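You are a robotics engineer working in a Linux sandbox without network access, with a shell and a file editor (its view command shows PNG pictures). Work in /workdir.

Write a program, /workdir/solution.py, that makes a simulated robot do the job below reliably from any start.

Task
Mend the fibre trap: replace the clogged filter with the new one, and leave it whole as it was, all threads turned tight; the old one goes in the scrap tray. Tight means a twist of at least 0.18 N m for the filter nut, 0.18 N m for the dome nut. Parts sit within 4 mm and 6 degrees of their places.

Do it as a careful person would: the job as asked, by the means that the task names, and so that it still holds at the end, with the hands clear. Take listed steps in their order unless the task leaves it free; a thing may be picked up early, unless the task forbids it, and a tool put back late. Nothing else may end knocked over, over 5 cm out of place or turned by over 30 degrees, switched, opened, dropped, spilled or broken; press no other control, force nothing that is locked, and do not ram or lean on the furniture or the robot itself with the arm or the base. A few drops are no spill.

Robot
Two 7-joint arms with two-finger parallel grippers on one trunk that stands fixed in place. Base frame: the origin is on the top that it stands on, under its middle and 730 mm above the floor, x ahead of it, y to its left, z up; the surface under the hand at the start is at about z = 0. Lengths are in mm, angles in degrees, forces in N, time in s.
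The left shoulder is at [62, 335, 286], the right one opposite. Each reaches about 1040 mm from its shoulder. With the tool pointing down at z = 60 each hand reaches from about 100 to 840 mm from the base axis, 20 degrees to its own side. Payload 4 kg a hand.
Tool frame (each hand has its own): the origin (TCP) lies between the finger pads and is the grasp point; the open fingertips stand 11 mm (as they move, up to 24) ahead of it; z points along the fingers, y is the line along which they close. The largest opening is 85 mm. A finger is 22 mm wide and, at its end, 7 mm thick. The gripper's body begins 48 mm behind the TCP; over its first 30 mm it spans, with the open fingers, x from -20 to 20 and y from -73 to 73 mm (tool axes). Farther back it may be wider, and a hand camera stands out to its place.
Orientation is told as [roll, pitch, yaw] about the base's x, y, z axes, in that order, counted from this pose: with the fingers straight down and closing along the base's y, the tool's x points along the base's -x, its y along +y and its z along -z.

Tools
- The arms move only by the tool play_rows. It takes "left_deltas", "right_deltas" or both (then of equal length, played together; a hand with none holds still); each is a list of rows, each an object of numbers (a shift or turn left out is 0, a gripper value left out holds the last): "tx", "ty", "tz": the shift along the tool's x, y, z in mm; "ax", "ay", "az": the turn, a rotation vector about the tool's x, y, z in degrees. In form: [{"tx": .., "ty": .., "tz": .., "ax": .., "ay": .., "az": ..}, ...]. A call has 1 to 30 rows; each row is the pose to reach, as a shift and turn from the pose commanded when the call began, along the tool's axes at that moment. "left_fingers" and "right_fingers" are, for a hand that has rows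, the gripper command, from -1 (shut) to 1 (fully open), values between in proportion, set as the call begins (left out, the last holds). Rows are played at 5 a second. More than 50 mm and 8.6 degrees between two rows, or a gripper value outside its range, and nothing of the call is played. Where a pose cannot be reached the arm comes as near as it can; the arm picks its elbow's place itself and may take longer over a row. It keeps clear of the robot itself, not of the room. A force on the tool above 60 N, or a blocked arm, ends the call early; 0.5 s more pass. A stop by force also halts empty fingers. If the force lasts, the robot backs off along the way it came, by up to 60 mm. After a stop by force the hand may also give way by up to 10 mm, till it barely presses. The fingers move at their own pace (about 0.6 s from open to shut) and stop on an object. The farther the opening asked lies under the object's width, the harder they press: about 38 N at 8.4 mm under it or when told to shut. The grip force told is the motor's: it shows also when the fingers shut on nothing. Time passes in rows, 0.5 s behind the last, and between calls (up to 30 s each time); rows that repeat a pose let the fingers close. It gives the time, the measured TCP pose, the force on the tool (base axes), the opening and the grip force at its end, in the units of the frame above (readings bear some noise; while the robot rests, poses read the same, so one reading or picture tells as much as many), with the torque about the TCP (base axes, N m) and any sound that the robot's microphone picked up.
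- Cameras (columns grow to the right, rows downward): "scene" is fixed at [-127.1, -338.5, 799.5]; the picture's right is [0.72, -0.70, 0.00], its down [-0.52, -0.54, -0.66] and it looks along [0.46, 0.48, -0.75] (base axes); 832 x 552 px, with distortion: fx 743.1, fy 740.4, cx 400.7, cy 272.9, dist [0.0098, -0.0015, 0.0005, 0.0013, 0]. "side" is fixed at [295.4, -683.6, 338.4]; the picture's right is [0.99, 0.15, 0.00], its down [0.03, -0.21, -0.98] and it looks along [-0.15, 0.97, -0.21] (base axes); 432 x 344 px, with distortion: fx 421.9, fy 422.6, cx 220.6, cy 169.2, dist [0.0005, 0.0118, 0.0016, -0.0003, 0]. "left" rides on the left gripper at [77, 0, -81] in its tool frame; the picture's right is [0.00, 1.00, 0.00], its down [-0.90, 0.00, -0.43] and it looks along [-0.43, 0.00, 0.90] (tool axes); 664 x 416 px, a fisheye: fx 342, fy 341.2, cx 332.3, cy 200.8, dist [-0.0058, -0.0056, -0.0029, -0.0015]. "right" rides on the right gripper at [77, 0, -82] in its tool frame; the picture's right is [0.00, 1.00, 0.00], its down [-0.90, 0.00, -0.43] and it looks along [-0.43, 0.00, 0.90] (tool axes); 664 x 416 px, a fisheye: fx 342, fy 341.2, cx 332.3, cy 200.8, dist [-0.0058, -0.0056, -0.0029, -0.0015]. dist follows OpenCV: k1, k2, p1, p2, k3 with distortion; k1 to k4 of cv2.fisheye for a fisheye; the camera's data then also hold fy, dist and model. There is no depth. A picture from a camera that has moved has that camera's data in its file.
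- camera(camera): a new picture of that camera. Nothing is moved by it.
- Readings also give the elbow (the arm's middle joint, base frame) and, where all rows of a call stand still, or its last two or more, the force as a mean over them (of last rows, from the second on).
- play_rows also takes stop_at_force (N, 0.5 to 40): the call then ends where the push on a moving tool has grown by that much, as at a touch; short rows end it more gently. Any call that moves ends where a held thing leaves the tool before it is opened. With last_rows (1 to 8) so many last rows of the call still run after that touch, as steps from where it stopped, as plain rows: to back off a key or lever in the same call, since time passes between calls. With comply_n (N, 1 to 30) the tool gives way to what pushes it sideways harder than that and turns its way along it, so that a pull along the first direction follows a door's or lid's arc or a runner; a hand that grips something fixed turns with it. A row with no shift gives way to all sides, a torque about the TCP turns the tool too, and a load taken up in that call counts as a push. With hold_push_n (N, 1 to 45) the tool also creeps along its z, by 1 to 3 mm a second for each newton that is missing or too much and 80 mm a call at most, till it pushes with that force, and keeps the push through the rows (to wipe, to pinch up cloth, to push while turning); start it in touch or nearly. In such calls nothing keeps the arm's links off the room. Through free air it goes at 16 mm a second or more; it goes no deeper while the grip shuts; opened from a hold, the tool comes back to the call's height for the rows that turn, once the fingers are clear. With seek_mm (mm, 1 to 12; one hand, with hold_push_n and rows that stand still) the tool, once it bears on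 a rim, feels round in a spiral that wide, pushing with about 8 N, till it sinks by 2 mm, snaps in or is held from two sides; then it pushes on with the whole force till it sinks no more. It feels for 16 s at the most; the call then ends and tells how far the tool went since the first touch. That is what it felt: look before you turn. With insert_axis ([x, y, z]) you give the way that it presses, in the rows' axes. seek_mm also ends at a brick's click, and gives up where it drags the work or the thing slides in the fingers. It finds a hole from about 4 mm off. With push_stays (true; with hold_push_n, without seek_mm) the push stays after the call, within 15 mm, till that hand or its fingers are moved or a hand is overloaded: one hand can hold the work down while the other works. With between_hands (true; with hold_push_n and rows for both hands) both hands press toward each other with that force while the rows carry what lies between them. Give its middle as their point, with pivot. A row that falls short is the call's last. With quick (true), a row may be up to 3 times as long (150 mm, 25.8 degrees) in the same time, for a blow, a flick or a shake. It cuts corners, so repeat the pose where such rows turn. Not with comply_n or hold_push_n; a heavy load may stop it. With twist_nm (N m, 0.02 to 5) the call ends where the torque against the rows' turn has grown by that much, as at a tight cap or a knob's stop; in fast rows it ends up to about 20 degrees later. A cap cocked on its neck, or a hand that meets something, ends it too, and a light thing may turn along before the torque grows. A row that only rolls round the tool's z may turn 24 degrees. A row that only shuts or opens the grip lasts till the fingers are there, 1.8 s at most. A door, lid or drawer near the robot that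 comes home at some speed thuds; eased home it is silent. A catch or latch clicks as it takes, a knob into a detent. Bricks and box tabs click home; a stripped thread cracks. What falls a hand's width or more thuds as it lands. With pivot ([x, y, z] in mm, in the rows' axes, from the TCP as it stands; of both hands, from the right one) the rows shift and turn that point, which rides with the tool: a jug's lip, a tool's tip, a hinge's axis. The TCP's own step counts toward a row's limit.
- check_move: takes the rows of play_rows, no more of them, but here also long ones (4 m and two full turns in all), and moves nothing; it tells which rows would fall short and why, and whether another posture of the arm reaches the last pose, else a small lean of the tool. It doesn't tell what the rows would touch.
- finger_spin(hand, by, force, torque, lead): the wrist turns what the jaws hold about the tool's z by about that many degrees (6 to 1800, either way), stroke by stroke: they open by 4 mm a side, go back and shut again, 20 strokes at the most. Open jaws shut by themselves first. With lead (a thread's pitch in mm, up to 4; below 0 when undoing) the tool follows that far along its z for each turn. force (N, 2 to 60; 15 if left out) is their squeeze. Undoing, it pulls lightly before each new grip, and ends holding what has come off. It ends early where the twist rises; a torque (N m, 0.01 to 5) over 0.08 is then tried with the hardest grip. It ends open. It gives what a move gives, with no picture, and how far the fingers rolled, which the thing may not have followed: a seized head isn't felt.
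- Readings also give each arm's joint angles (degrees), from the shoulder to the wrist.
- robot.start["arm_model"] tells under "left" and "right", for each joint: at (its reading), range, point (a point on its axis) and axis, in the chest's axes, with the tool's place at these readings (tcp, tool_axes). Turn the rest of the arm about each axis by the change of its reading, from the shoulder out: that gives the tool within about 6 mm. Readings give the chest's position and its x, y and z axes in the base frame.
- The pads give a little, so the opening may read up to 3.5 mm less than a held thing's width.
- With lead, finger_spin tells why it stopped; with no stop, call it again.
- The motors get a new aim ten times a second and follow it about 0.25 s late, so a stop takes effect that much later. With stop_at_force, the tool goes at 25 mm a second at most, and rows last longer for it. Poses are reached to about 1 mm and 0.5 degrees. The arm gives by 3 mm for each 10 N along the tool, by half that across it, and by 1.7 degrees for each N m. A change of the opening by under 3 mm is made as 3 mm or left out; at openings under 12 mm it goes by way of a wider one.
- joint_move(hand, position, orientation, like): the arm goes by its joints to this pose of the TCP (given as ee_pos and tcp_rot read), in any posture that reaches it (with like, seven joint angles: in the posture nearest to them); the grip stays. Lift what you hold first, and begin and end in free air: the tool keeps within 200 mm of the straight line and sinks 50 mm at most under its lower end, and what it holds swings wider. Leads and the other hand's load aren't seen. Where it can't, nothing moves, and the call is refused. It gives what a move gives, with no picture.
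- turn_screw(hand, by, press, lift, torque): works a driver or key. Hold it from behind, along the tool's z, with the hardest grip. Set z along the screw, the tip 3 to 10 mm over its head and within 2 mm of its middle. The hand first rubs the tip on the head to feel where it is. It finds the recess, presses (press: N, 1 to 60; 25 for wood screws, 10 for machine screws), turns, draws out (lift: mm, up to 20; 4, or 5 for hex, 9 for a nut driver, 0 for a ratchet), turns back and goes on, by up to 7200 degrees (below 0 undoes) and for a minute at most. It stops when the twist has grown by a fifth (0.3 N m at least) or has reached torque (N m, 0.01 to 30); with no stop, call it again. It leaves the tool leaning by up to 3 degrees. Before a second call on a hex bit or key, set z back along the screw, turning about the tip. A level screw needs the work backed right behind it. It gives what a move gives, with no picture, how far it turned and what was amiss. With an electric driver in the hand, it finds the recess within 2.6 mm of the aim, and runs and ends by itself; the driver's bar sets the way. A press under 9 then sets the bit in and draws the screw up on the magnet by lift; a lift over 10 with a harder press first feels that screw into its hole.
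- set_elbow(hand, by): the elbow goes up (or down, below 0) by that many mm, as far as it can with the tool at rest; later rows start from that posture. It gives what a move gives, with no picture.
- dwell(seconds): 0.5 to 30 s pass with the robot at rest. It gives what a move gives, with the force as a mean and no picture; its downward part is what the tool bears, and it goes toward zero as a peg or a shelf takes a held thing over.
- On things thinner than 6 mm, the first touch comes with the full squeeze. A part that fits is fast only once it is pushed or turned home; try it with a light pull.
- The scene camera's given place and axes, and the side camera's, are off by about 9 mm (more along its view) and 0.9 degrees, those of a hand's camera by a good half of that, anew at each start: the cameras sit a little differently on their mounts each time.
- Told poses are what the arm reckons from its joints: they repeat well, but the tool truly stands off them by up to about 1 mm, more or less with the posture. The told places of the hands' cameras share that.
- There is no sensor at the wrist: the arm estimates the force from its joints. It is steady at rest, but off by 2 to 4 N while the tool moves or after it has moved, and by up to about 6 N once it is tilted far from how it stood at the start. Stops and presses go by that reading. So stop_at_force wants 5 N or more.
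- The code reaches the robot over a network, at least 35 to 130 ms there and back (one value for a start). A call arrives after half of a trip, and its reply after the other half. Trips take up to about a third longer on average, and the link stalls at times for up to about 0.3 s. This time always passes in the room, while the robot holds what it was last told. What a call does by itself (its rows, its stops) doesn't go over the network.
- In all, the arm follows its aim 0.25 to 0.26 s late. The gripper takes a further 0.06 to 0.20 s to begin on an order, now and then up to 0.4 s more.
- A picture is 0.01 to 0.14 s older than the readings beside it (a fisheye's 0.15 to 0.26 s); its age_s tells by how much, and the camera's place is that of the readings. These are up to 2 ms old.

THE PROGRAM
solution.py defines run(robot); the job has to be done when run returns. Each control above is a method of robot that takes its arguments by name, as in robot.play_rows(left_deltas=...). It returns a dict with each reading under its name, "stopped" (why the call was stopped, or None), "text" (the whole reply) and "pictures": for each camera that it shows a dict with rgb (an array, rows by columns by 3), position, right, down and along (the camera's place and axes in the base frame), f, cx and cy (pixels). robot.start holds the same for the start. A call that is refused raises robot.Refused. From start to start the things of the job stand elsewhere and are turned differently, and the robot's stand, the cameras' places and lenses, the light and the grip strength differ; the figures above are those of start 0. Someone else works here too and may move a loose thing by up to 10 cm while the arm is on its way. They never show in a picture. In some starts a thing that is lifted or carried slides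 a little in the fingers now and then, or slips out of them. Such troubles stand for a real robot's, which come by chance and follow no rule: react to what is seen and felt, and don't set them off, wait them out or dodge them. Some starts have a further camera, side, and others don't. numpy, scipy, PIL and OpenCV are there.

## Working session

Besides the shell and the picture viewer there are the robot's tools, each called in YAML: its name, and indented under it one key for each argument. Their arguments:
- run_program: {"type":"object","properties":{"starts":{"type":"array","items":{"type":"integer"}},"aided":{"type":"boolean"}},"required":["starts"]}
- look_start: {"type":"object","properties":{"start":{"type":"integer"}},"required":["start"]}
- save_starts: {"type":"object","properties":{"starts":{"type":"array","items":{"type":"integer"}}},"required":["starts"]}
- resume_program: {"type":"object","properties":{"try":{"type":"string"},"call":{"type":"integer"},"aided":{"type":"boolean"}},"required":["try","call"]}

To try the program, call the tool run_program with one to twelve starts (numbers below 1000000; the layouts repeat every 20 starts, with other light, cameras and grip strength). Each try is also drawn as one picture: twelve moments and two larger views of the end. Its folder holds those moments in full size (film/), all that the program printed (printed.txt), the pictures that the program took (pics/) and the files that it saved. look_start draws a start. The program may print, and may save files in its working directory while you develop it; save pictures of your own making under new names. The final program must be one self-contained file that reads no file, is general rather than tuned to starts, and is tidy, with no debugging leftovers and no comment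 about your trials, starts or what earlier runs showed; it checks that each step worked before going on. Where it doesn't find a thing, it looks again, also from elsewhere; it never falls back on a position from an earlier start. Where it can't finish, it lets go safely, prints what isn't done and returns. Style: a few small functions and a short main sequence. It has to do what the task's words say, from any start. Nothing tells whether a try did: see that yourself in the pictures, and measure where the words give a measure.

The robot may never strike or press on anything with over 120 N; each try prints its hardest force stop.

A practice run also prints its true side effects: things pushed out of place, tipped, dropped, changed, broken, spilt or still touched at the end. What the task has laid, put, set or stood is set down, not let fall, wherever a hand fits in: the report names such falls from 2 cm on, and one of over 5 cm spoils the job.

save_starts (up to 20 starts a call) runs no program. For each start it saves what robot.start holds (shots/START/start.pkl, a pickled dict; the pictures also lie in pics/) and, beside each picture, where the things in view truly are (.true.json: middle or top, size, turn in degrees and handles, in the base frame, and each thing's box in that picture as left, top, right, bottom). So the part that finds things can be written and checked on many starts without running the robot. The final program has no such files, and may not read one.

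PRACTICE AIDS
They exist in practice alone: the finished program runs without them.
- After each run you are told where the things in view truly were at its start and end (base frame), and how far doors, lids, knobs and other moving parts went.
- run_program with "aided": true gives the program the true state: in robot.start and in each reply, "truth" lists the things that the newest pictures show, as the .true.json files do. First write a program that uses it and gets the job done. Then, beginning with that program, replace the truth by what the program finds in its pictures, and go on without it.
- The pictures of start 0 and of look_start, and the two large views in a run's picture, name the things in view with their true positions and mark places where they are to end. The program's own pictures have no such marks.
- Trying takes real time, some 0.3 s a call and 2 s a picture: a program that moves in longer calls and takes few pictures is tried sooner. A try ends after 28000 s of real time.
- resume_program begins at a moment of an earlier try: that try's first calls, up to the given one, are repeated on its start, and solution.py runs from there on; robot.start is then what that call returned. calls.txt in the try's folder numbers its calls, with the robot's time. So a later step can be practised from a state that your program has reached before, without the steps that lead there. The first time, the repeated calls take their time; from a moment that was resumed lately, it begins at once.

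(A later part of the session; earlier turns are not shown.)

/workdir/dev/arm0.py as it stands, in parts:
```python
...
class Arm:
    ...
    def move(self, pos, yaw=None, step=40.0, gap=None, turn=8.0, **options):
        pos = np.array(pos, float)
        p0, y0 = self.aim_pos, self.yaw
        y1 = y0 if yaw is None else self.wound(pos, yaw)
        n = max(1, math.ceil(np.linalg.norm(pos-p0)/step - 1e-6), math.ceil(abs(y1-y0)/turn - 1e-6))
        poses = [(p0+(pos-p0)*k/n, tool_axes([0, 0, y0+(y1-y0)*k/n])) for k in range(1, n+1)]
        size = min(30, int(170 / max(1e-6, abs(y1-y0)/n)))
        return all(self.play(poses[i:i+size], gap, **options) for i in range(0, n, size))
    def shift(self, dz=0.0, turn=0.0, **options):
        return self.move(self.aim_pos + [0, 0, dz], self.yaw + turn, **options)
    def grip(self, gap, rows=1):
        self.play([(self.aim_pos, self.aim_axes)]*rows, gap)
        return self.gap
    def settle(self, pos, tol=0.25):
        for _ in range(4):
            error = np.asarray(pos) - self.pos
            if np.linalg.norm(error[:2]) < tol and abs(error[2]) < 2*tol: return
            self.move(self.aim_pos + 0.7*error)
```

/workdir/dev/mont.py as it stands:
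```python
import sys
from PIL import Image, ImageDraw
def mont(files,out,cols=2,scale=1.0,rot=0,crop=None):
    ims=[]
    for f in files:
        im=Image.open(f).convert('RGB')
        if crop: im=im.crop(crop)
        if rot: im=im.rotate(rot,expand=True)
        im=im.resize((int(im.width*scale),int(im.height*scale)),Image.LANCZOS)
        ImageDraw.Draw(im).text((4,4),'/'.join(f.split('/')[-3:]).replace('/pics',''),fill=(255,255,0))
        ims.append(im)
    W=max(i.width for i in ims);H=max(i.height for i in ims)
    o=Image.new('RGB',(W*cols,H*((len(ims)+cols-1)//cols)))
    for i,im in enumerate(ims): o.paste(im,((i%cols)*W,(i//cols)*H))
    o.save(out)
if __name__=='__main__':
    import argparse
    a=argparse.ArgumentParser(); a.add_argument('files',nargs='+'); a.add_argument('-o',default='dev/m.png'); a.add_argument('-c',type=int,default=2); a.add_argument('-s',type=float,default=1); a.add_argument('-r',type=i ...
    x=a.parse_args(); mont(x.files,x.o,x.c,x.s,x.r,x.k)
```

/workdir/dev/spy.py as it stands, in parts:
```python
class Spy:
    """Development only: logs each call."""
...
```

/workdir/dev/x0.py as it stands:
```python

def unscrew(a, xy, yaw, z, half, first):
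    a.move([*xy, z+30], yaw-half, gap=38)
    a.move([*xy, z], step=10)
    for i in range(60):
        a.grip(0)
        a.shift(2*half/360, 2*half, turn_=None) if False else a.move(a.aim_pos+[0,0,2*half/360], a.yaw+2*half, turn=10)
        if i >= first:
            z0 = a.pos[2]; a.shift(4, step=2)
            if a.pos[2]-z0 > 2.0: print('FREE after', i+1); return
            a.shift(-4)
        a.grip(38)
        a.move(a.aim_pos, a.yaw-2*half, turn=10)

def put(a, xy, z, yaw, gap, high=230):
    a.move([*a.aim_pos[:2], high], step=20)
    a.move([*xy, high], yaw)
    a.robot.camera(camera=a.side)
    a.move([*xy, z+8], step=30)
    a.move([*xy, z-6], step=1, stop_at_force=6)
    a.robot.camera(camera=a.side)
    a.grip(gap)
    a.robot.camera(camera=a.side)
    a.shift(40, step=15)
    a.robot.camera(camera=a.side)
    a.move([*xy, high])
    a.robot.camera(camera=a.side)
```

```bash
cd /workdir; grep -v "camera" runs/010_start0/printed.txt | head -42 | cut -c1-210; ls runs/010_start0/pics | grep png | tr '\n' ' '
```

```text
#1 t658.2 L 4x[0.0, 0.0, -20.0, -0.0]  -> [236.0, 30.8, 154.8] [0.1, 0.0, -119.9] F[-3.0, 1.0, -1.9] Tz -0.32 gap 27.5/38.0 j[27, 118, -106]
      truth filter nut [237.0, 31.0, 136.0] yaw -84.0 tilt 0 [129.0, 143.0] [28.0, 28.0, 14.0]
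#3 t659.8 L 4x[0.0, 0.0, -75.5, 0.0]  -> [236.7, 30.3, 230.7] [0.1, 0.0, -119.9] F[-2.0, -1.5, -2.9] Tz -0.23 gap 27.5/37.7 j[28, 110, -112]
      truth filter nut [238.0, 31.0, 211.0] yaw -84.0 tilt 0 [204.0, 219.0] [28.0, 28.0, 14.0]
#4 t664.1 L 19x[-50.9, -87.7, 0.4, 150.1]  -> [135.5, 29.6, 230.2] [0.0, 0.1, 90.1] F[-1.2, -1.9, -1.4] Tz -0.19 gap 27.5/37.3 j[7, 116, 15]
      truth filter nut [136.0, 29.0, 211.0] yaw 126.0 tilt 0 [204.0, 218.0] [28.0, 28.0, 14.0]
      truth sealer leaflet [536.0, -705.0, 133.0] yaw -90.0 tilt 0 [0.0, 265.0] [420.0, 193.0, 265.0]
      truth filter nut [136.0, 29.0, 210.0] yaw 126.0 tilt 0 [203.0, 218.0] [28.0, 28.0, 14.0]
#6 t666.3 L 7x[-0.3, 0.3, 195.1, 0.0]  -> [133.9, 31.0, 34.5] [0.1, 0.0, 90.1] F[-1.8, -1.5, -2.3] Tz -0.05 gap 27.5/37.5 j[4, 132, 21]
      truth filter nut [135.0, 30.0, 15.0] yaw 126.0 tilt 0 [8.0, 22.0] [28.0, 28.0, 14.0]
#7 t669.3 L 14x[0.6, -0.7, 13.7, -0.0] {'stop_at_force': 6} -> [134.6, 30.1, 26.3] [0.1, 0.0, 90.1] F[-1.5, -2.2, -2.4] Tz -0.15 gap 27.5/37.8 j[3, 132, 22]
      | stopped in row 12 (left hand): the force on the tool changed by as much as was asked; the commanded pose now lies on the row's line, as far along as the tool got
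      truth filter nut [136.0, 29.0, 7.0] yaw 126.0 tilt 0 [0.0, 14.0] [28.0, 28.0, 14.0]
#9 t670.5 L 1x[0.0, 0.0, 0.0, 0.0] {'gap': 44.0} -> [132.7, 30.0, 27.5] [-0.3, 0.0, 90.0] F[-6.0, -1.7, 0.7] Tz -0.22 gap 44.2/0.0 j[4, 132, 21]
#11 t671.7 L 3x[0.0, 0.1, -40.0, -0.0]  -> [134.8, 29.6, 66.3] [0.0, 0.1, 90.1] F[-2.2, -0.5, -3.2] Tz -0.17 gap 44.5/0.1 j[5, 130, 20]
#13 t673.3 L 5x[-0.1, -0.3, -163.7, -0.0]  -> [134.4, 30.0, 229.7] [0.0, 0.1, 90.1] F[-0.7, -0.5, -2.5] Tz -0.33 gap 44.5/0.0 j[6, 116, 14]
#15 t675.3 L 3x[0.2, -101.4, -0.2, 0.1] {'gap': 76.0} -> [235.9, 29.5, 231.0] [0.0, 0.1, 90.1] F[-3.1, -1.2, -0.2] Tz -0.13 gap 76.5/0.0 j[15, 110, 34]
#17 t677.3 L 3x[-0.3, -0.1, 80.6, 0.0]  -> [236.3, 29.5, 149.8] [0.1, 0.1, 90.1] F[-1.8, -2.1, -0.3] Tz -0.06 gap 76.5/0.0 j[13, 118, 36]
#19 t678.9 L 5x[-0.3, 0.2, 44.9, -0.0]  -> [235.8, 30.0, 104.6] [0.1, 0.0, 90.1] F[-0.1, -2.0, -1.8] Tz -0.05 gap 76.5/0.1 j[11, 121, 38]
#21 t680.5 L 3x[0.0, 0.0, 0.0, 0.0] {'gap': 50.0} -> [235.9, 30.1, 104.8] [0.1, 0.0, 90.1] F[0.1, -2.1, -1.9] Tz -0.07 gap 57.9/29.9 j[11, 121, 38]
      truth foam sleeve [237.0, 30.0, 50.0] yaw -90.0 tilt 0 [16.0, 85.0] [57.0, 57.0, 69.0]
      truth filter lid [237.0, 30.0, 91.0] yaw -90.0 tilt 0 [85.0, 98.0] [58.0, 58.0, 13.0]
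#23 t681.6 L 2x[0.0, 0.0, -4.0, -0.0]  -> [236.4, 29.8, 109.0] [0.1, 0.0, 90.1] F[-2.1, -0.7, -2.6] Tz -0.11 gap 57.9/29.4 j[11, 121, 38]
      truth foam sleeve [237.0, 30.0, 55.0] yaw -90.0 tilt 0 [20.0, 89.0] [57.0, 57.0, 69.0]
      truth filter lid [237.0, 30.0, 96.0] yaw -90.0 tilt 0 [89.0, 102.0] [58.0, 58.0, 13.0]
#24 t682.9 L 4x[0.0, 0.0, -20.0, 0.0]  -> [236.0, 29.9, 129.1] [0.1, 0.0, 90.1] F[0.5, -1.2, -3.2] Tz -0.18 gap 57.9/29.2 j[11, 120, 37]
      truth foam sleeve [237.0, 30.0, 75.0] yaw -90.0 tilt 0 [40.0, 109.0] [57.0, 57.0, 69.0]
      truth filter lid [237.0, 30.0, 116.0] yaw -90.0 tilt 0 [109.0, 122.0] [58.0, 58.0, 13.0]
#26 t684.3 L 4x[0.0, 0.0, -40.0, 0.0]  -> [236.1, 30.2, 169.2] [0.1, 0.0, 90.1] F[-1.2, -0.4, -3.1] Tz -0.14 gap 57.9/30.0 j[14, 116, 36]
      truth foam sleeve [237.0, 30.0, 115.0] yaw -90.0 tilt 0 [80.0, 149.0] [57.0, 57.0, 69.0]
      truth filter lid [237.0, 30.0, 156.0] yaw -90.0 tilt 0 [149.0, 162.0] [58.0, 58.0, 13.0]
      truth clogged filter [238.0, 30.0, 48.0] yaw -90.0 tilt 0 [14.0, 82.0] [44.0, 44.0, 68.0]
#30 t686.6 L 4x[0.0, 0.0, -61.0, -0.0]  -> [236.0, 29.6, 229.4] [0.1, 0.0, 90.1] F[-1.0, -2.2, -3.0] Tz -0.28 gap 57.9/30.0 j[14, 110, 34]
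      truth foam sleeve [237.0, 29.0, 175.0] yaw -90.0 tilt 0 [140.0, 209.0] [57.0, 57.0, 69.0]
      truth filter lid [237.0, 29.0, 216.0] yaw -90.0 tilt 0 [209.0, 222.0] [58.0, 58.0, 13.0]
#31 t688.3 L 5x[-160.1, -64.2, -0.4, 0.1]  -> [300.1, 189.9, 230.5] [0.0, -0.2, 90.0] F[-1.5, -2.3, -2.2] Tz -0.1 gap 57.9/30.0 j[23, 121, 60]
      truth foam sleeve [301.0, 191.0, 176.0] yaw -90.0 tilt 0 [141.0, 211.0] [57.0, 57.0, 69.0]
      truth filter lid [301.0, 190.0, 217.0] yaw -90.0 tilt 0 [210.0, 224.0] [58.0, 58.0, 13.0]
      truth foam sleeve [301.0, 190.0, 176.0] yaw -90.0 tilt 0 [141.0, 211.0] [57.0, 57.0, 69.0]
#33 t690.8 L 7x[0.1, 0.1, 200.3, 0.0]  -> [301.3, 190.8, 35.0] [-0.3, 0.0, 90.0] F[1.0, -1.3, 2.4] Tz -0.06 gap 55.0/18.1 j[11, 138, 84]
      truth foam sleeve [303.0, 192.0, 31.0] yaw -94.0 tilt 0 [-3.0, 66.0] [57.0, 57.0, 69.0]
      truth filter lid [302.0, 191.0, 69.0] yaw -91.0 tilt 0 [62.0, 75.0] [58.0, 58.0, 13.0]
504_left.png 508_left.png 511_left.png 514_left.png 516_left.png 518_left.png 520_left.png 522_left.png 524_left.png 526_left.png 528_left.png 531_left.png 533_left.png 534_scene.png 535_side.png 538_left.png 541_left.png 543_left.png 545_left.png 547_left.png 549_left.png 551_left.png 552_side.png 553_scene.png 
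```

```bash
cd /workdir; P=runs/010_start0/pics; python dev/mont.py $P/504_left.png $P/514_left.png $P/516_left.png $P/522_left.png $P/528_left.png $P/533_left.png $P/547_left.png $P/549_left.png $P/551_left.png -c 3 -o dev/m1.png; python dev/mont.py $P/535_side.png $P/552_side.png -k 100 100 330 330 -s 3 -o dev/m2.png
```

```text
(no output)
```

View /workdir/dev/m1.png

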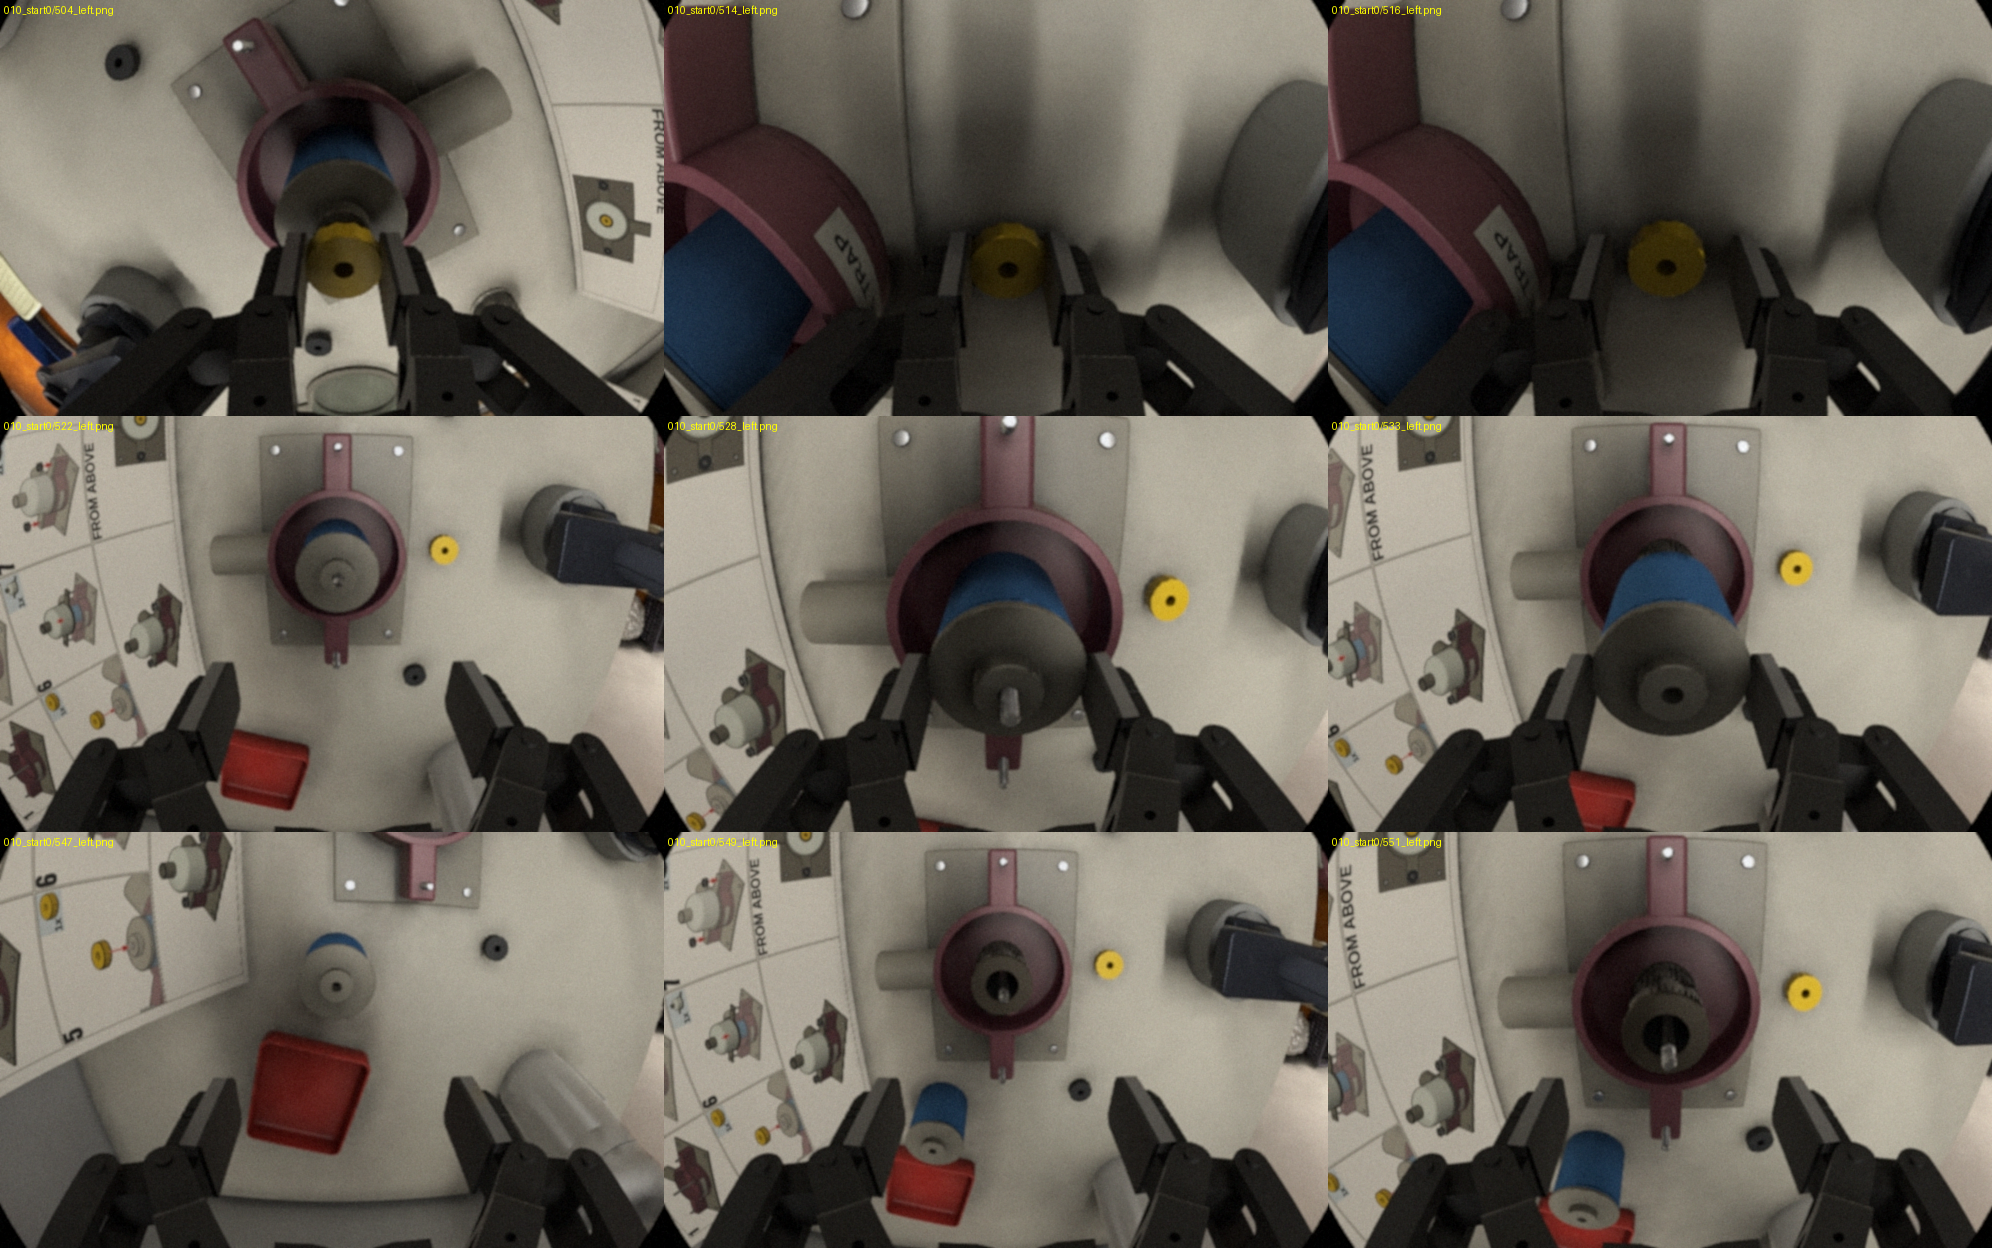

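View /workdir/dev/m2.png

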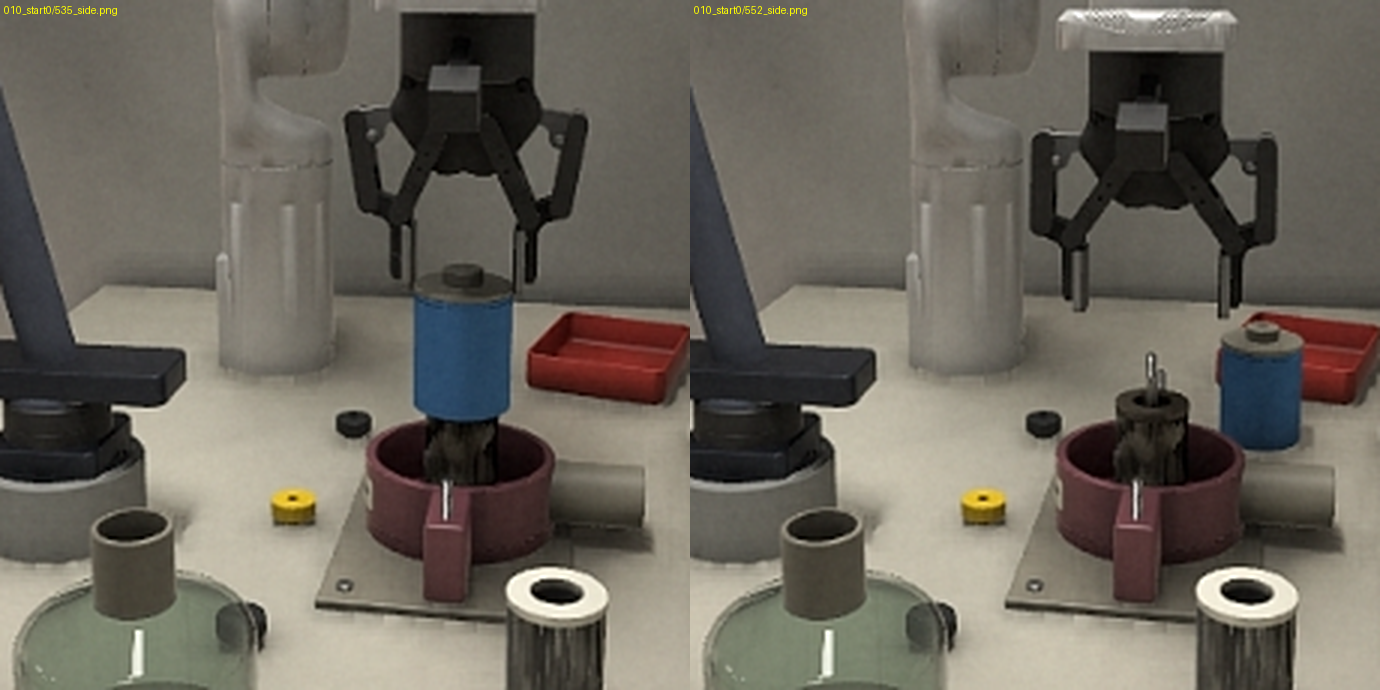

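```bash
cd /workdir; tail -1 runs/010_start0/calls.txt; cat > dev/x4.py <<'EOF'

def wiggle(a, d=5):
    p = a.aim_pos.copy()
    for v in ([d,0,0],[-d,0,0],[0,d,0],[0,-d,0]):
        a.move(p+v, step=0.5, stop_at_force=5)
        a.move(p)

def run(robot):
    r0 = robot.dwell(seconds=0.5)
    robot = Spy(robot)
    L, R = Arm(robot, 'left', r0), Arm(robot, 'right', r0)
    cam = lambda c='left': robot.camera(camera=c)
    C = (236, 30)
    L.move([*C, 80], 90, step=15, gap=62); L.settle([*C, 80]); cam()
    L.grip(0); cam()
    L.shift(4, step=2); L.shift(20, step=5); L.move([*C, 200], step=15); cam()
    L.move([336, 334, 200], 180); cam()
    L.move([336, 334, 80], step=25); L.shift(-16, step=1, stop_at_force=6); L.grip(62); L.move([336, 334, 220]); cam()
    L.move([*C, 220], 90); cam(); L.move([*C, 150], 90); cam()
    L.move([*C, 220], 90); L.move([294, -162, 220], 90); cam()
    L.move([294, -162, 120]); cam(); L.move([294, -162, 66], step=15); L.settle([294, -162, 66]); cam()
    L.grip(0); cam(); L.move([294, -162, 200]); L.move([*C, 200]); cam()
    L.move([*C, 110], step=10, stop_at_force=8); cam()
    L.move([*C, 70], step=2, stop_at_force=8); cam()
    L.shift(2); wiggle(L); L.shift(-6, step=1, stop_at_force=8)
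    L.grip(62); L.move([*C, 150]); cam()
EOF
cat dev/arm0.py dev/spy.py dev/x0.py dev/x4.py > solution.py
```

```text
499 701.1 s camera
```

resume_program:
  try: "010_start0"
  call: 499
  aided: true

```text
start 0: the program ran to its end; ended at 769 s after 57 calls; force stops 0; side effects: none; picture: runs/011_start0/film.png
truly, at the start (base frame, mm): new filter middle [295.0, -162.0, 34.0], turned 53.0 degrees; foam sleeve middle [237.0, 30.0, 51.0], turned -90.0 degrees; filter lid middle [237.0, 30.0, 92.0], turned -90.0 degrees; trap dome middle [237.0, 30.0, 106.0], turned -90.0 degrees; filter nut middle [237.0, 30.0, 105.0], turned -90.0 degrees; dome nut middle [237.0, 118.0, 63.0], turned -90.0 degrees; dome nut middle [237.0, -58.0, 63.0], turned -90.0 degrees; scrap tray top [336.0, 334.0, 4.0], turned -105.0 degrees; fibre trap leaflet middle [483.0, -1.0, 133.0], turned -90.0 degrees; scrap tray middle [336.0, 334.0, 15.0], turned -105.0 degrees; clamp bar middle [247.0, -327.0, 21.0], turned 0.0 degrees
truly, at the end (base frame, mm): new filter middle [237.0, 31.0, 48.0], turned 55.0 degrees; foam sleeve middle [303.0, 192.0, 35.0], turned -98.0 degrees; filter lid middle [303.0, 191.0, 76.0], turned -91.0 degrees; trap dome middle [122.0, -215.0, 56.0], turned 0.0 degrees; filter nut middle [136.0, 29.0, 7.0], turned 126.0 degrees; dome nut middle [150.0, 170.0, 7.0], turned -67.0 degrees; dome nut middle [138.0, -109.0, 7.0], turned -67.0 degrees; clogged filter middle [336.0, 335.0, 38.0], turned 0.0 degrees; scrap tray top [336.0, 334.0, 4.0], turned -105.0 degrees; fibre trap leaflet middle [483.0, -1.0, 133.0], turned -90.0 degrees; scrap tray middle [336.0, 334.0, 15.0], turned -105.0 degrees; strip cover middle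 [362.0, -635.0, 56.0], turned -90.0 degrees; clamp bar middle [247.0, -327.0, 21.0], turned 0.0 degrees; insulating bar middle [247.0, -462.0, 25.0], turned 0.0 degrees; heating strip middle [247.0, -420.0, 19.0], turned 0.0 degrees; clamp bar middle [247.0, -375.0, 21.0], turned 0.0 degrees
j[12, 123, 41]
#47 t757.6 L 10x[0.0, 5.0, 0.0, 0.0] {'stop_at_force': 5} -> [234.7, 29.5, 82.6] [-0.4, -0.1, 89.9] F[-0.9, 0.8, -2.4] Tz 0.06 gap 43.5/37.4 j[12, 123, 40]
      | stopped in row 9 (left hand): the force on the tool changed by as much as was asked; the commanded pose now lies on the row's line, as far along as the tool got
      truth new filter [236.0, 29.0, 50.0] yaw 53.0 tilt 0 [16.0, 84.0] [44.0, 44.0, 68.0]
#48 t758.3 L 1x[-0.3, -1.4, 0.2, -0.0]  -> [236.0, 29.9, 82.5] [0.1, 0.3, 89.9] F[-2.2, -0.3, -2.9] Tz 0.0 gap 43.5/37.4 j[11, 123, 41]
      truth new filter [237.0, 29.0, 50.0] yaw 53.0 tilt 0 [16.0, 84.0] [44.0, 44.0, 68.0]
#49 t761.0 L 10x[-5.0, 0.0, 0.0, 0.0] {'stop_at_force': 5} -> [235.9, 32.4, 82.3] [0.1, 0.7, 89.8] F[-1.8, -1.8, -2.9] Tz -0.02 gap 43.5/37.6 j[11, 124, 42]
      | stopped in row 10 (left hand): the force on the tool changed by as much as was asked; the commanded pose now lies on the row's line, as far along as the tool got
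      truth new filter [237.0, 32.0, 50.0] yaw 53.0 tilt 1 [16.0, 84.0] [44.0, 44.0, 68.0]
#50 t761.8 L 1x[2.6, -0.2, -0.1, -0.0]  -> [236.1, 29.9, 82.3] [0.1, -0.5, 89.8] F[-0.7, -1.4, -0.8] Tz -0.14 gap 43.5/37.5 j[12, 122, 41]
      truth new filter [238.0, 30.0, 50.0] yaw 53.0 tilt 1 [16.0, 84.0] [44.0, 44.0, 68.0]
#51 t764.3 L 10x[5.0, -0.0, 0.0, 0.0] {'stop_at_force': 5} -> [235.7, 27.3, 81.8] [0.2, -1.1, 89.8] F[-2.4, 3.0, -1.9] Tz -0.09 gap 43.5/37.5 j[12, 121, 40]
      truth new filter [237.0, 28.0, 50.0] yaw 54.0 tilt 3 [14.0, 85.0] [44.0, 44.0, 68.0]
#52 t765.8 L 1x[-5.0, 0.0, 0.0, 0.0]  -> [236.4, 29.9, 81.5] [0.2, -0.2, 89.8] F[-2.0, -2.5, -2.4] Tz -0.15 gap 43.5/37.0 j[11, 123, 41]
      truth new filter [237.0, 30.0, 49.0] yaw 54.0 tilt 2 [14.0, 84.0] [44.0, 44.0, 68.0]
#53 t767.5 L 6x[0.0, 0.0, 6.0, 0.0] {'stop_at_force': 8} -> [236.2, 30.4, 80.9] [0.1, -0.3, 89.8] F[-1.7, -1.4, -1.6] Tz -0.18 gap 43.5/37.5 j[11, 123, 41]
      | stopped in row 6 (left hand): the force on the tool changed by as much as was asked; the commanded pose now lies on the row's line, as far along as the tool got
#54 t768.4 L 1x[0.0, 0.0, 0.0, 0.0] {'gap': 62.0} -> [236.2, 30.4, 80.9] [0.1, -0.4, 89.8] F[-1.1, -0.8, -2.1] Tz -0.16 gap 62.4/0.0 j[11, 123, 41]
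      truth new filter [237.0, 31.0, 48.0] yaw 55.0 tilt 0 [14.0, 82.0] [44.0, 44.0, 68.0]
#55 t769.4 L 2x[0.0, 0.3, -69.1, 0.0]  -> [235.8, 30.2, 150.2] [0.0, -0.2, 89.8] F[-2.0, -0.8, -2.1] Tz -0.35 gap 62.4/0.1 j[13, 118, 37]
#56 camera left
```

```bash
cd /workdir; grep -v "camera" runs/011_start0/printed.txt | grep -v "stopped in row" | sed -n '1,200p' | grep -v -E "leaflet|tray|cover" | head -64 | cut -c1-170 | tail -50; ls runs/011_start0/pics | grep png | tr '\n' ' '; cat runs/011_start0/calls.txt | grep -n camera | tail -14 | tr '\n' ' '
```

```text
      truth clogged filter [237.0, 30.0, 168.0] yaw -90.0 tilt 0 [133.0, 202.0] [44.0, 44.0, 68.0]
#13 t716.9 L 12x[-303.9, -99.9, 0.2, -90.0]  -> [335.7, 334.5, 199.6] [-0.3, 0.0, -179.9] F[-2.8, -0.9, -2.3] Tz -0.1 gap 44.2/37.6 j[41, 125, 5]
      truth clogged filter [336.0, 336.0, 167.0] yaw 0.0 tilt 0 [133.0, 201.0] [44.0, 44.0, 68.0]
#15 t718.6 L 5x[0.2, 0.5, 119.8, -0.0]  -> [335.4, 334.2, 80.4] [0.2, 0.1, -179.9] F[-1.1, -1.2, -2.1] Tz -0.09 gap 44.2/37.8 j[33, 136, 33]
      truth clogged filter [336.0, 335.0, 48.0] yaw 0.0 tilt 0 [14.0, 82.0] [44.0, 44.0, 68.0]
#16 t721.7 L 16x[-0.0, -0.0, 16.0, -0.0] {'stop_at_force': 6} -> [335.4, 333.4, 70.5] [0.2, 0.1, -179.9] F[-0.9, -0.4, -0.1] Tz -0.06 gap 44.2/38.1 j[31, 137, 35]
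      truth clogged filter [336.0, 335.0, 38.0] yaw 0.0 tilt 0 [4.0, 72.0] [44.0, 44.0, 68.0]
#17 t722.9 L 1x[0.0, 0.0, 0.0, 0.0] {'gap': 62.0} -> [335.4, 333.4, 70.5] [0.1, 0.1, -179.9] F[-0.6, -0.6, -0.6] Tz -0.07 gap 61.4/0.1 j[31, 137, 35]
#18 t724.2 L 4x[0.9, -0.1, -149.5, -0.0]  -> [336.5, 333.9, 219.6] [-0.1, 0.2, -179.9] F[-2.1, 0.2, -3.0] Tz -0.18 gap 61.4/0.0 j[45, 123, 3]
#20 t727.4 L 12x[-100.8, 303.8, -0.5, 90.1]  -> [236.2, 29.8, 219.1] [0.3, -0.3, 90.0] F[-0.4, -1.1, -1.4] Tz -0.24 gap 61.4/0.1 j[15, 111, 35]
#22 t728.4 L 2x[-0.0, 0.0, 69.5, 0.0]  -> [236.0, 30.6, 149.8] [0.2, -0.1, 90.2] F[-1.7, -0.6, -3.2] Tz -0.05 gap 61.4/0.0 j[14, 118, 37]
#24 t729.5 L 2x[0.3, 0.1, -70.1, 0.1]  -> [235.4, 30.3, 220.6] [0.0, 0.2, 90.1] F[-0.9, -0.2, -3.5] Tz -0.26 gap 61.4/0.1 j[14, 111, 34]
#25 t731.4 L 6x[192.2, -58.3, 0.5, 0.0]  -> [294.7, -162.2, 218.8] [0.1, -0.1, 90.2] F[-0.8, -1.4, -1.7] Tz 0.0 gap 61.4/0.0 j[13, 72, 31]
#27 t732.6 L 3x[-0.1, 0.4, 99.3, 0.0]  -> [293.8, -162.0, 119.6] [0.1, 0.0, 90.2] F[-2.9, -1.9, -3.0] Tz -0.12 gap 61.4/0.1 j[13, 81, 33]
#29 t734.0 L 4x[0.0, -0.1, 53.8, -0.0]  -> [293.8, -161.5, 65.7] [0.1, 0.0, 90.1] F[-1.8, -0.9, -2.7] Tz -0.15 gap 61.4/0.1 j[11, 84, 33]
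#30 t734.8 L 1x[0.4, -0.1, -0.2, -0.0]  -> [293.8, -161.4, 66.1] [0.1, 0.0, 90.1] F[-1.8, -0.8, -2.7] Tz -0.14 gap 61.4/0.1 j[11, 84, 33]
#31 t735.5 L 1x[0.4, -0.1, 0.1, 0.0]  -> [293.7, -162.4, 65.9] [0.1, 0.0, 90.1] F[-1.7, -0.9, -2.3] Tz -0.19 gap 61.4/0.1 j[11, 83, 33]
#32 t736.3 L 1x[-0.3, -0.2, -0.1, 0.0]  -> [293.8, -162.5, 66.3] [0.1, 0.0, 90.1] F[-1.7, -0.9, -2.4] Tz -0.2 gap 61.4/0.0 j[11, 83, 33]
#33 t737.0 L 1x[-0.3, -0.1, 0.2, 0.0]  -> [293.8, -162.5, 66.2] [0.1, 0.0, 90.1] F[-1.9, -0.8, -2.2] Tz -0.2 gap 61.4/0.0 j[11, 83, 33]
#35 t738.8 L 1x[0.0, 0.0, 0.0, 0.0] {'gap': 0.0} -> [294.2, -161.8, 66.0] [0.1, 0.0, 90.1] F[-1.1, -1.1, -2.1] Tz -0.22 gap 43.5/37.2 j[11, 83, 33]
      truth new filter [296.0, -162.0, 34.0] yaw 54.0 tilt 0 [0.0, 68.0] [44.0, 44.0, 68.0]
#37 t740.2 L 4x[0.2, 0.5, -134.2, 0.0]  -> [293.3, -161.8, 201.1] [0.1, 0.0, 90.2] F[-1.1, -1.4, -1.1] Tz -0.07 gap 43.5/37.5 j[13, 74, 32]
      truth new filter [295.0, -162.0, 169.0] yaw 54.0 tilt 0 [135.0, 203.0] [44.0, 44.0, 68.0]
#38 t741.9 L 6x[-192.0, 57.2, 0.7, -0.0]  -> [236.7, 30.6, 200.5] [0.0, 0.2, 90.2] F[-0.2, -2.1, -1.5] Tz -0.23 gap 43.5/37.5 j[15, 113, 35]
      truth new filter [238.0, 30.0, 168.0] yaw 54.0 tilt 0 [134.0, 202.0] [44.0, 44.0, 68.0]
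#40 t746.9 L 10x[0.3, 0.4, 90.3, 0.0] {'stop_at_force': 8} -> [236.6, 29.6, 109.9] [0.1, 0.0, 90.1] F[-3.2, -1.6, -2.1] Tz 0.14 gap 43.5/38.4 j[14, 121, 40]
      truth new filter [238.0, 29.0, 78.0] yaw 54.0 tilt 0 [43.0, 112.0] [44.0, 44.0, 68.0]
#42 t751.1 L 20x[-0.2, 0.3, 39.9, 0.0] {'stop_at_force': 8} -> [236.1, 29.8, 80.4] [0.1, 0.0, 90.1] F[-3.3, 0.0, -2.1] Tz 0.05 gap 43.5/38.1 j[12, 123, 41]
      truth new filter [237.0, 29.0, 48.0] yaw 54.0 tilt 0 [14.0, 82.0] [44.0, 44.0, 68.0]
#44 t752.0 L 1x[0.0, 0.0, -2.0, -0.0]  -> [236.1, 29.3, 82.8] [0.0, -0.5, 90.1] F[-3.9, -0.2, -3.5] Tz 0.0 gap 43.5/37.9 j[12, 122, 40]
      truth new filter [238.0, 29.0, 51.0] yaw 54.0 tilt 1 [16.0, 85.0] [44.0, 44.0, 68.0]
#45 t754.4 L 10x[0.0, -5.0, 0.0, 0.0] {'stop_at_force': 5} -> [236.8, 29.5, 82.0] [0.1, -0.3, 89.9] F[-5.1, 0.5, -3.4] Tz -0.06 gap 43.5/38.0 j[12, 122, 41]
      truth new filter [238.0, 30.0, 50.0] yaw 53.0 tilt 0 [15.0, 84.0] [44.0, 44.0, 68.0]
#46 t755.1 L 1x[-0.3, 0.7, -0.4, 0.0]  -> [236.4, 30.2, 82.7] [-0.1, -0.1, 89.9] F[-4.4, 0.7, -3.4] Tz -0.05 gap 43.5/37.4 j[12, 123, 41]
#47 t757.6 L 10x[0.0, 5.0, 0.0, 0.0] {'stop_at_force': 5} -> [234.7, 29.5, 82.6] [-0.4, -0.1, 89.9] F[-0.9, 0.8, -2.4] Tz 0.06 gap 43.5/37.4 j[12, 123, 40]
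      truth new filter [236.0, 29.0, 50.0] yaw 53.0 tilt 0 [16.0, 84.0] [44.0, 44.0, 68.0]
#48 t758.3 L 1x[-0.3, -1.4, 0.2, -0.0]  -> [236.0, 29.9, 82.5] [0.1, 0.3, 89.9] F[-2.2, -0.3, -2.9] Tz 0.0 gap 43.5/37.4 j[11, 123, 41]
      truth new filter [237.0, 29.0, 50.0] yaw 53.0 tilt 0 [16.0, 84.0] [44.0, 44.0, 68.0]
#49 t761.0 L 10x[-5.0, 0.0, 0.0, 0.0] {'stop_at_force': 5} -> [235.9, 32.4, 82.3] [0.1, 0.7, 89.8] F[-1.8, -1.8, -2.9] Tz -0.02 gap 43.5/37.6 j[11, 124, 42]
      truth new filter [237.0, 32.0, 50.0] yaw 53.0 tilt 1 [16.0, 84.0] [44.0, 44.0, 68.0]
#50 t761.8 L 1x[2.6, -0.2, -0.1, -0.0]  -> [236.1, 29.9, 82.3] [0.1, -0.5, 89.8] F[-0.7, -1.4, -0.8] Tz -0.14 gap 43.5/37.5 j[12, 122, 41]
      truth new filter [238.0, 30.0, 50.0] yaw 53.0 tilt 1 [16.0, 84.0] [44.0, 44.0, 68.0]
#51 t764.3 L 10x[5.0, -0.0, 0.0, 0.0] {'stop_at_force': 5} -> [235.7, 27.3, 81.8] [0.2, -1.1, 89.8] F[-2.4, 3.0, -1.9] Tz -0.09 gap 43.5/37.5 j[12, 121, 40]
      truth new filter [237.0, 28.0, 50.0] yaw 54.0 tilt 3 [14.0, 85.0] [44.0, 44.0, 68.0]
#52 t765.8 L 1x[-5.0, 0.0, 0.0, 0.0]  -> [236.4, 29.9, 81.5] [0.2, -0.2, 89.8] F[-2.0, -2.5, -2.4] Tz -0.15 gap 43.5/37.0 j[11, 123, 41]
      truth new filter [237.0, 30.0, 49.0] yaw 54.0 tilt 2 [14.0, 84.0] [44.0, 44.0, 68.0]
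#53 t767.5 L 6x[0.0, 0.0, 6.0, 0.0] {'stop_at_force': 8} -> [236.2, 30.4, 80.9] [0.1, -0.3, 89.8] F[-1.7, -1.4, -1.6] Tz -0.18 gap 43.5/37.5 j[11, 123, 41]
#54 t768.4 L 1x[0.0, 0.0, 0.0, 0.0] {'gap': 62.0} -> [236.2, 30.4, 80.9] [0.1, -0.4, 89.8] F[-1.1, -0.8, -2.1] Tz -0.16 gap 62.4/0.0 j[11, 123, 41]
      truth new filter [237.0, 31.0, 48.0] yaw 55.0 tilt 0 [14.0, 82.0] [44.0, 44.0, 68.0]
#55 t769.4 L 2x[0.0, 0.3, -69.1, 0.0]  -> [235.8, 30.2, 150.2] [0.0, -0.2, 89.8] F[-2.0, -0.8, -2.1] Tz -0.35 gap 62.4/0.1 j[13, 118, 37]
555_scene.png 562_left.png 564_left.png 568_left.png 570_left.png 575_left.png 577_left.png 579_left.png 582_left.png 584_left.png 590_left.png 593_left.png 596_left.png 598_left.png 600_left.png 613_left.png 508:508 708.5 s camera 512:512 713.6 s camera 514:514 716.9 s camera 519:519 724.3 s camera 521:521 727.5 s camera 523:523 728.5 s camera 526:526 731.4 s camera 528:528 732.6 s camera 534:534 737.1 s camera 536:536 738.8 s camera 539:539 742.0 s camera 541:541 747.0 s camera 543:543 751.2 s camera 556:556 769.5 s camera 
```

```bash
cd /workdir; P=runs/011_start0/pics; python dev/mont.py $P/564_left.png $P/575_left.png $P/577_left.png $P/579_left.png $P/582_left.png $P/584_left.png $P/593_left.png $P/596_left.png $P/613_left.png -c 3 -o dev/m1.png; python dev/mont.py $P/579_left.png -k 220 60 460 280 -s 4 -o dev/m2.png
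```

```text
(no output)
```

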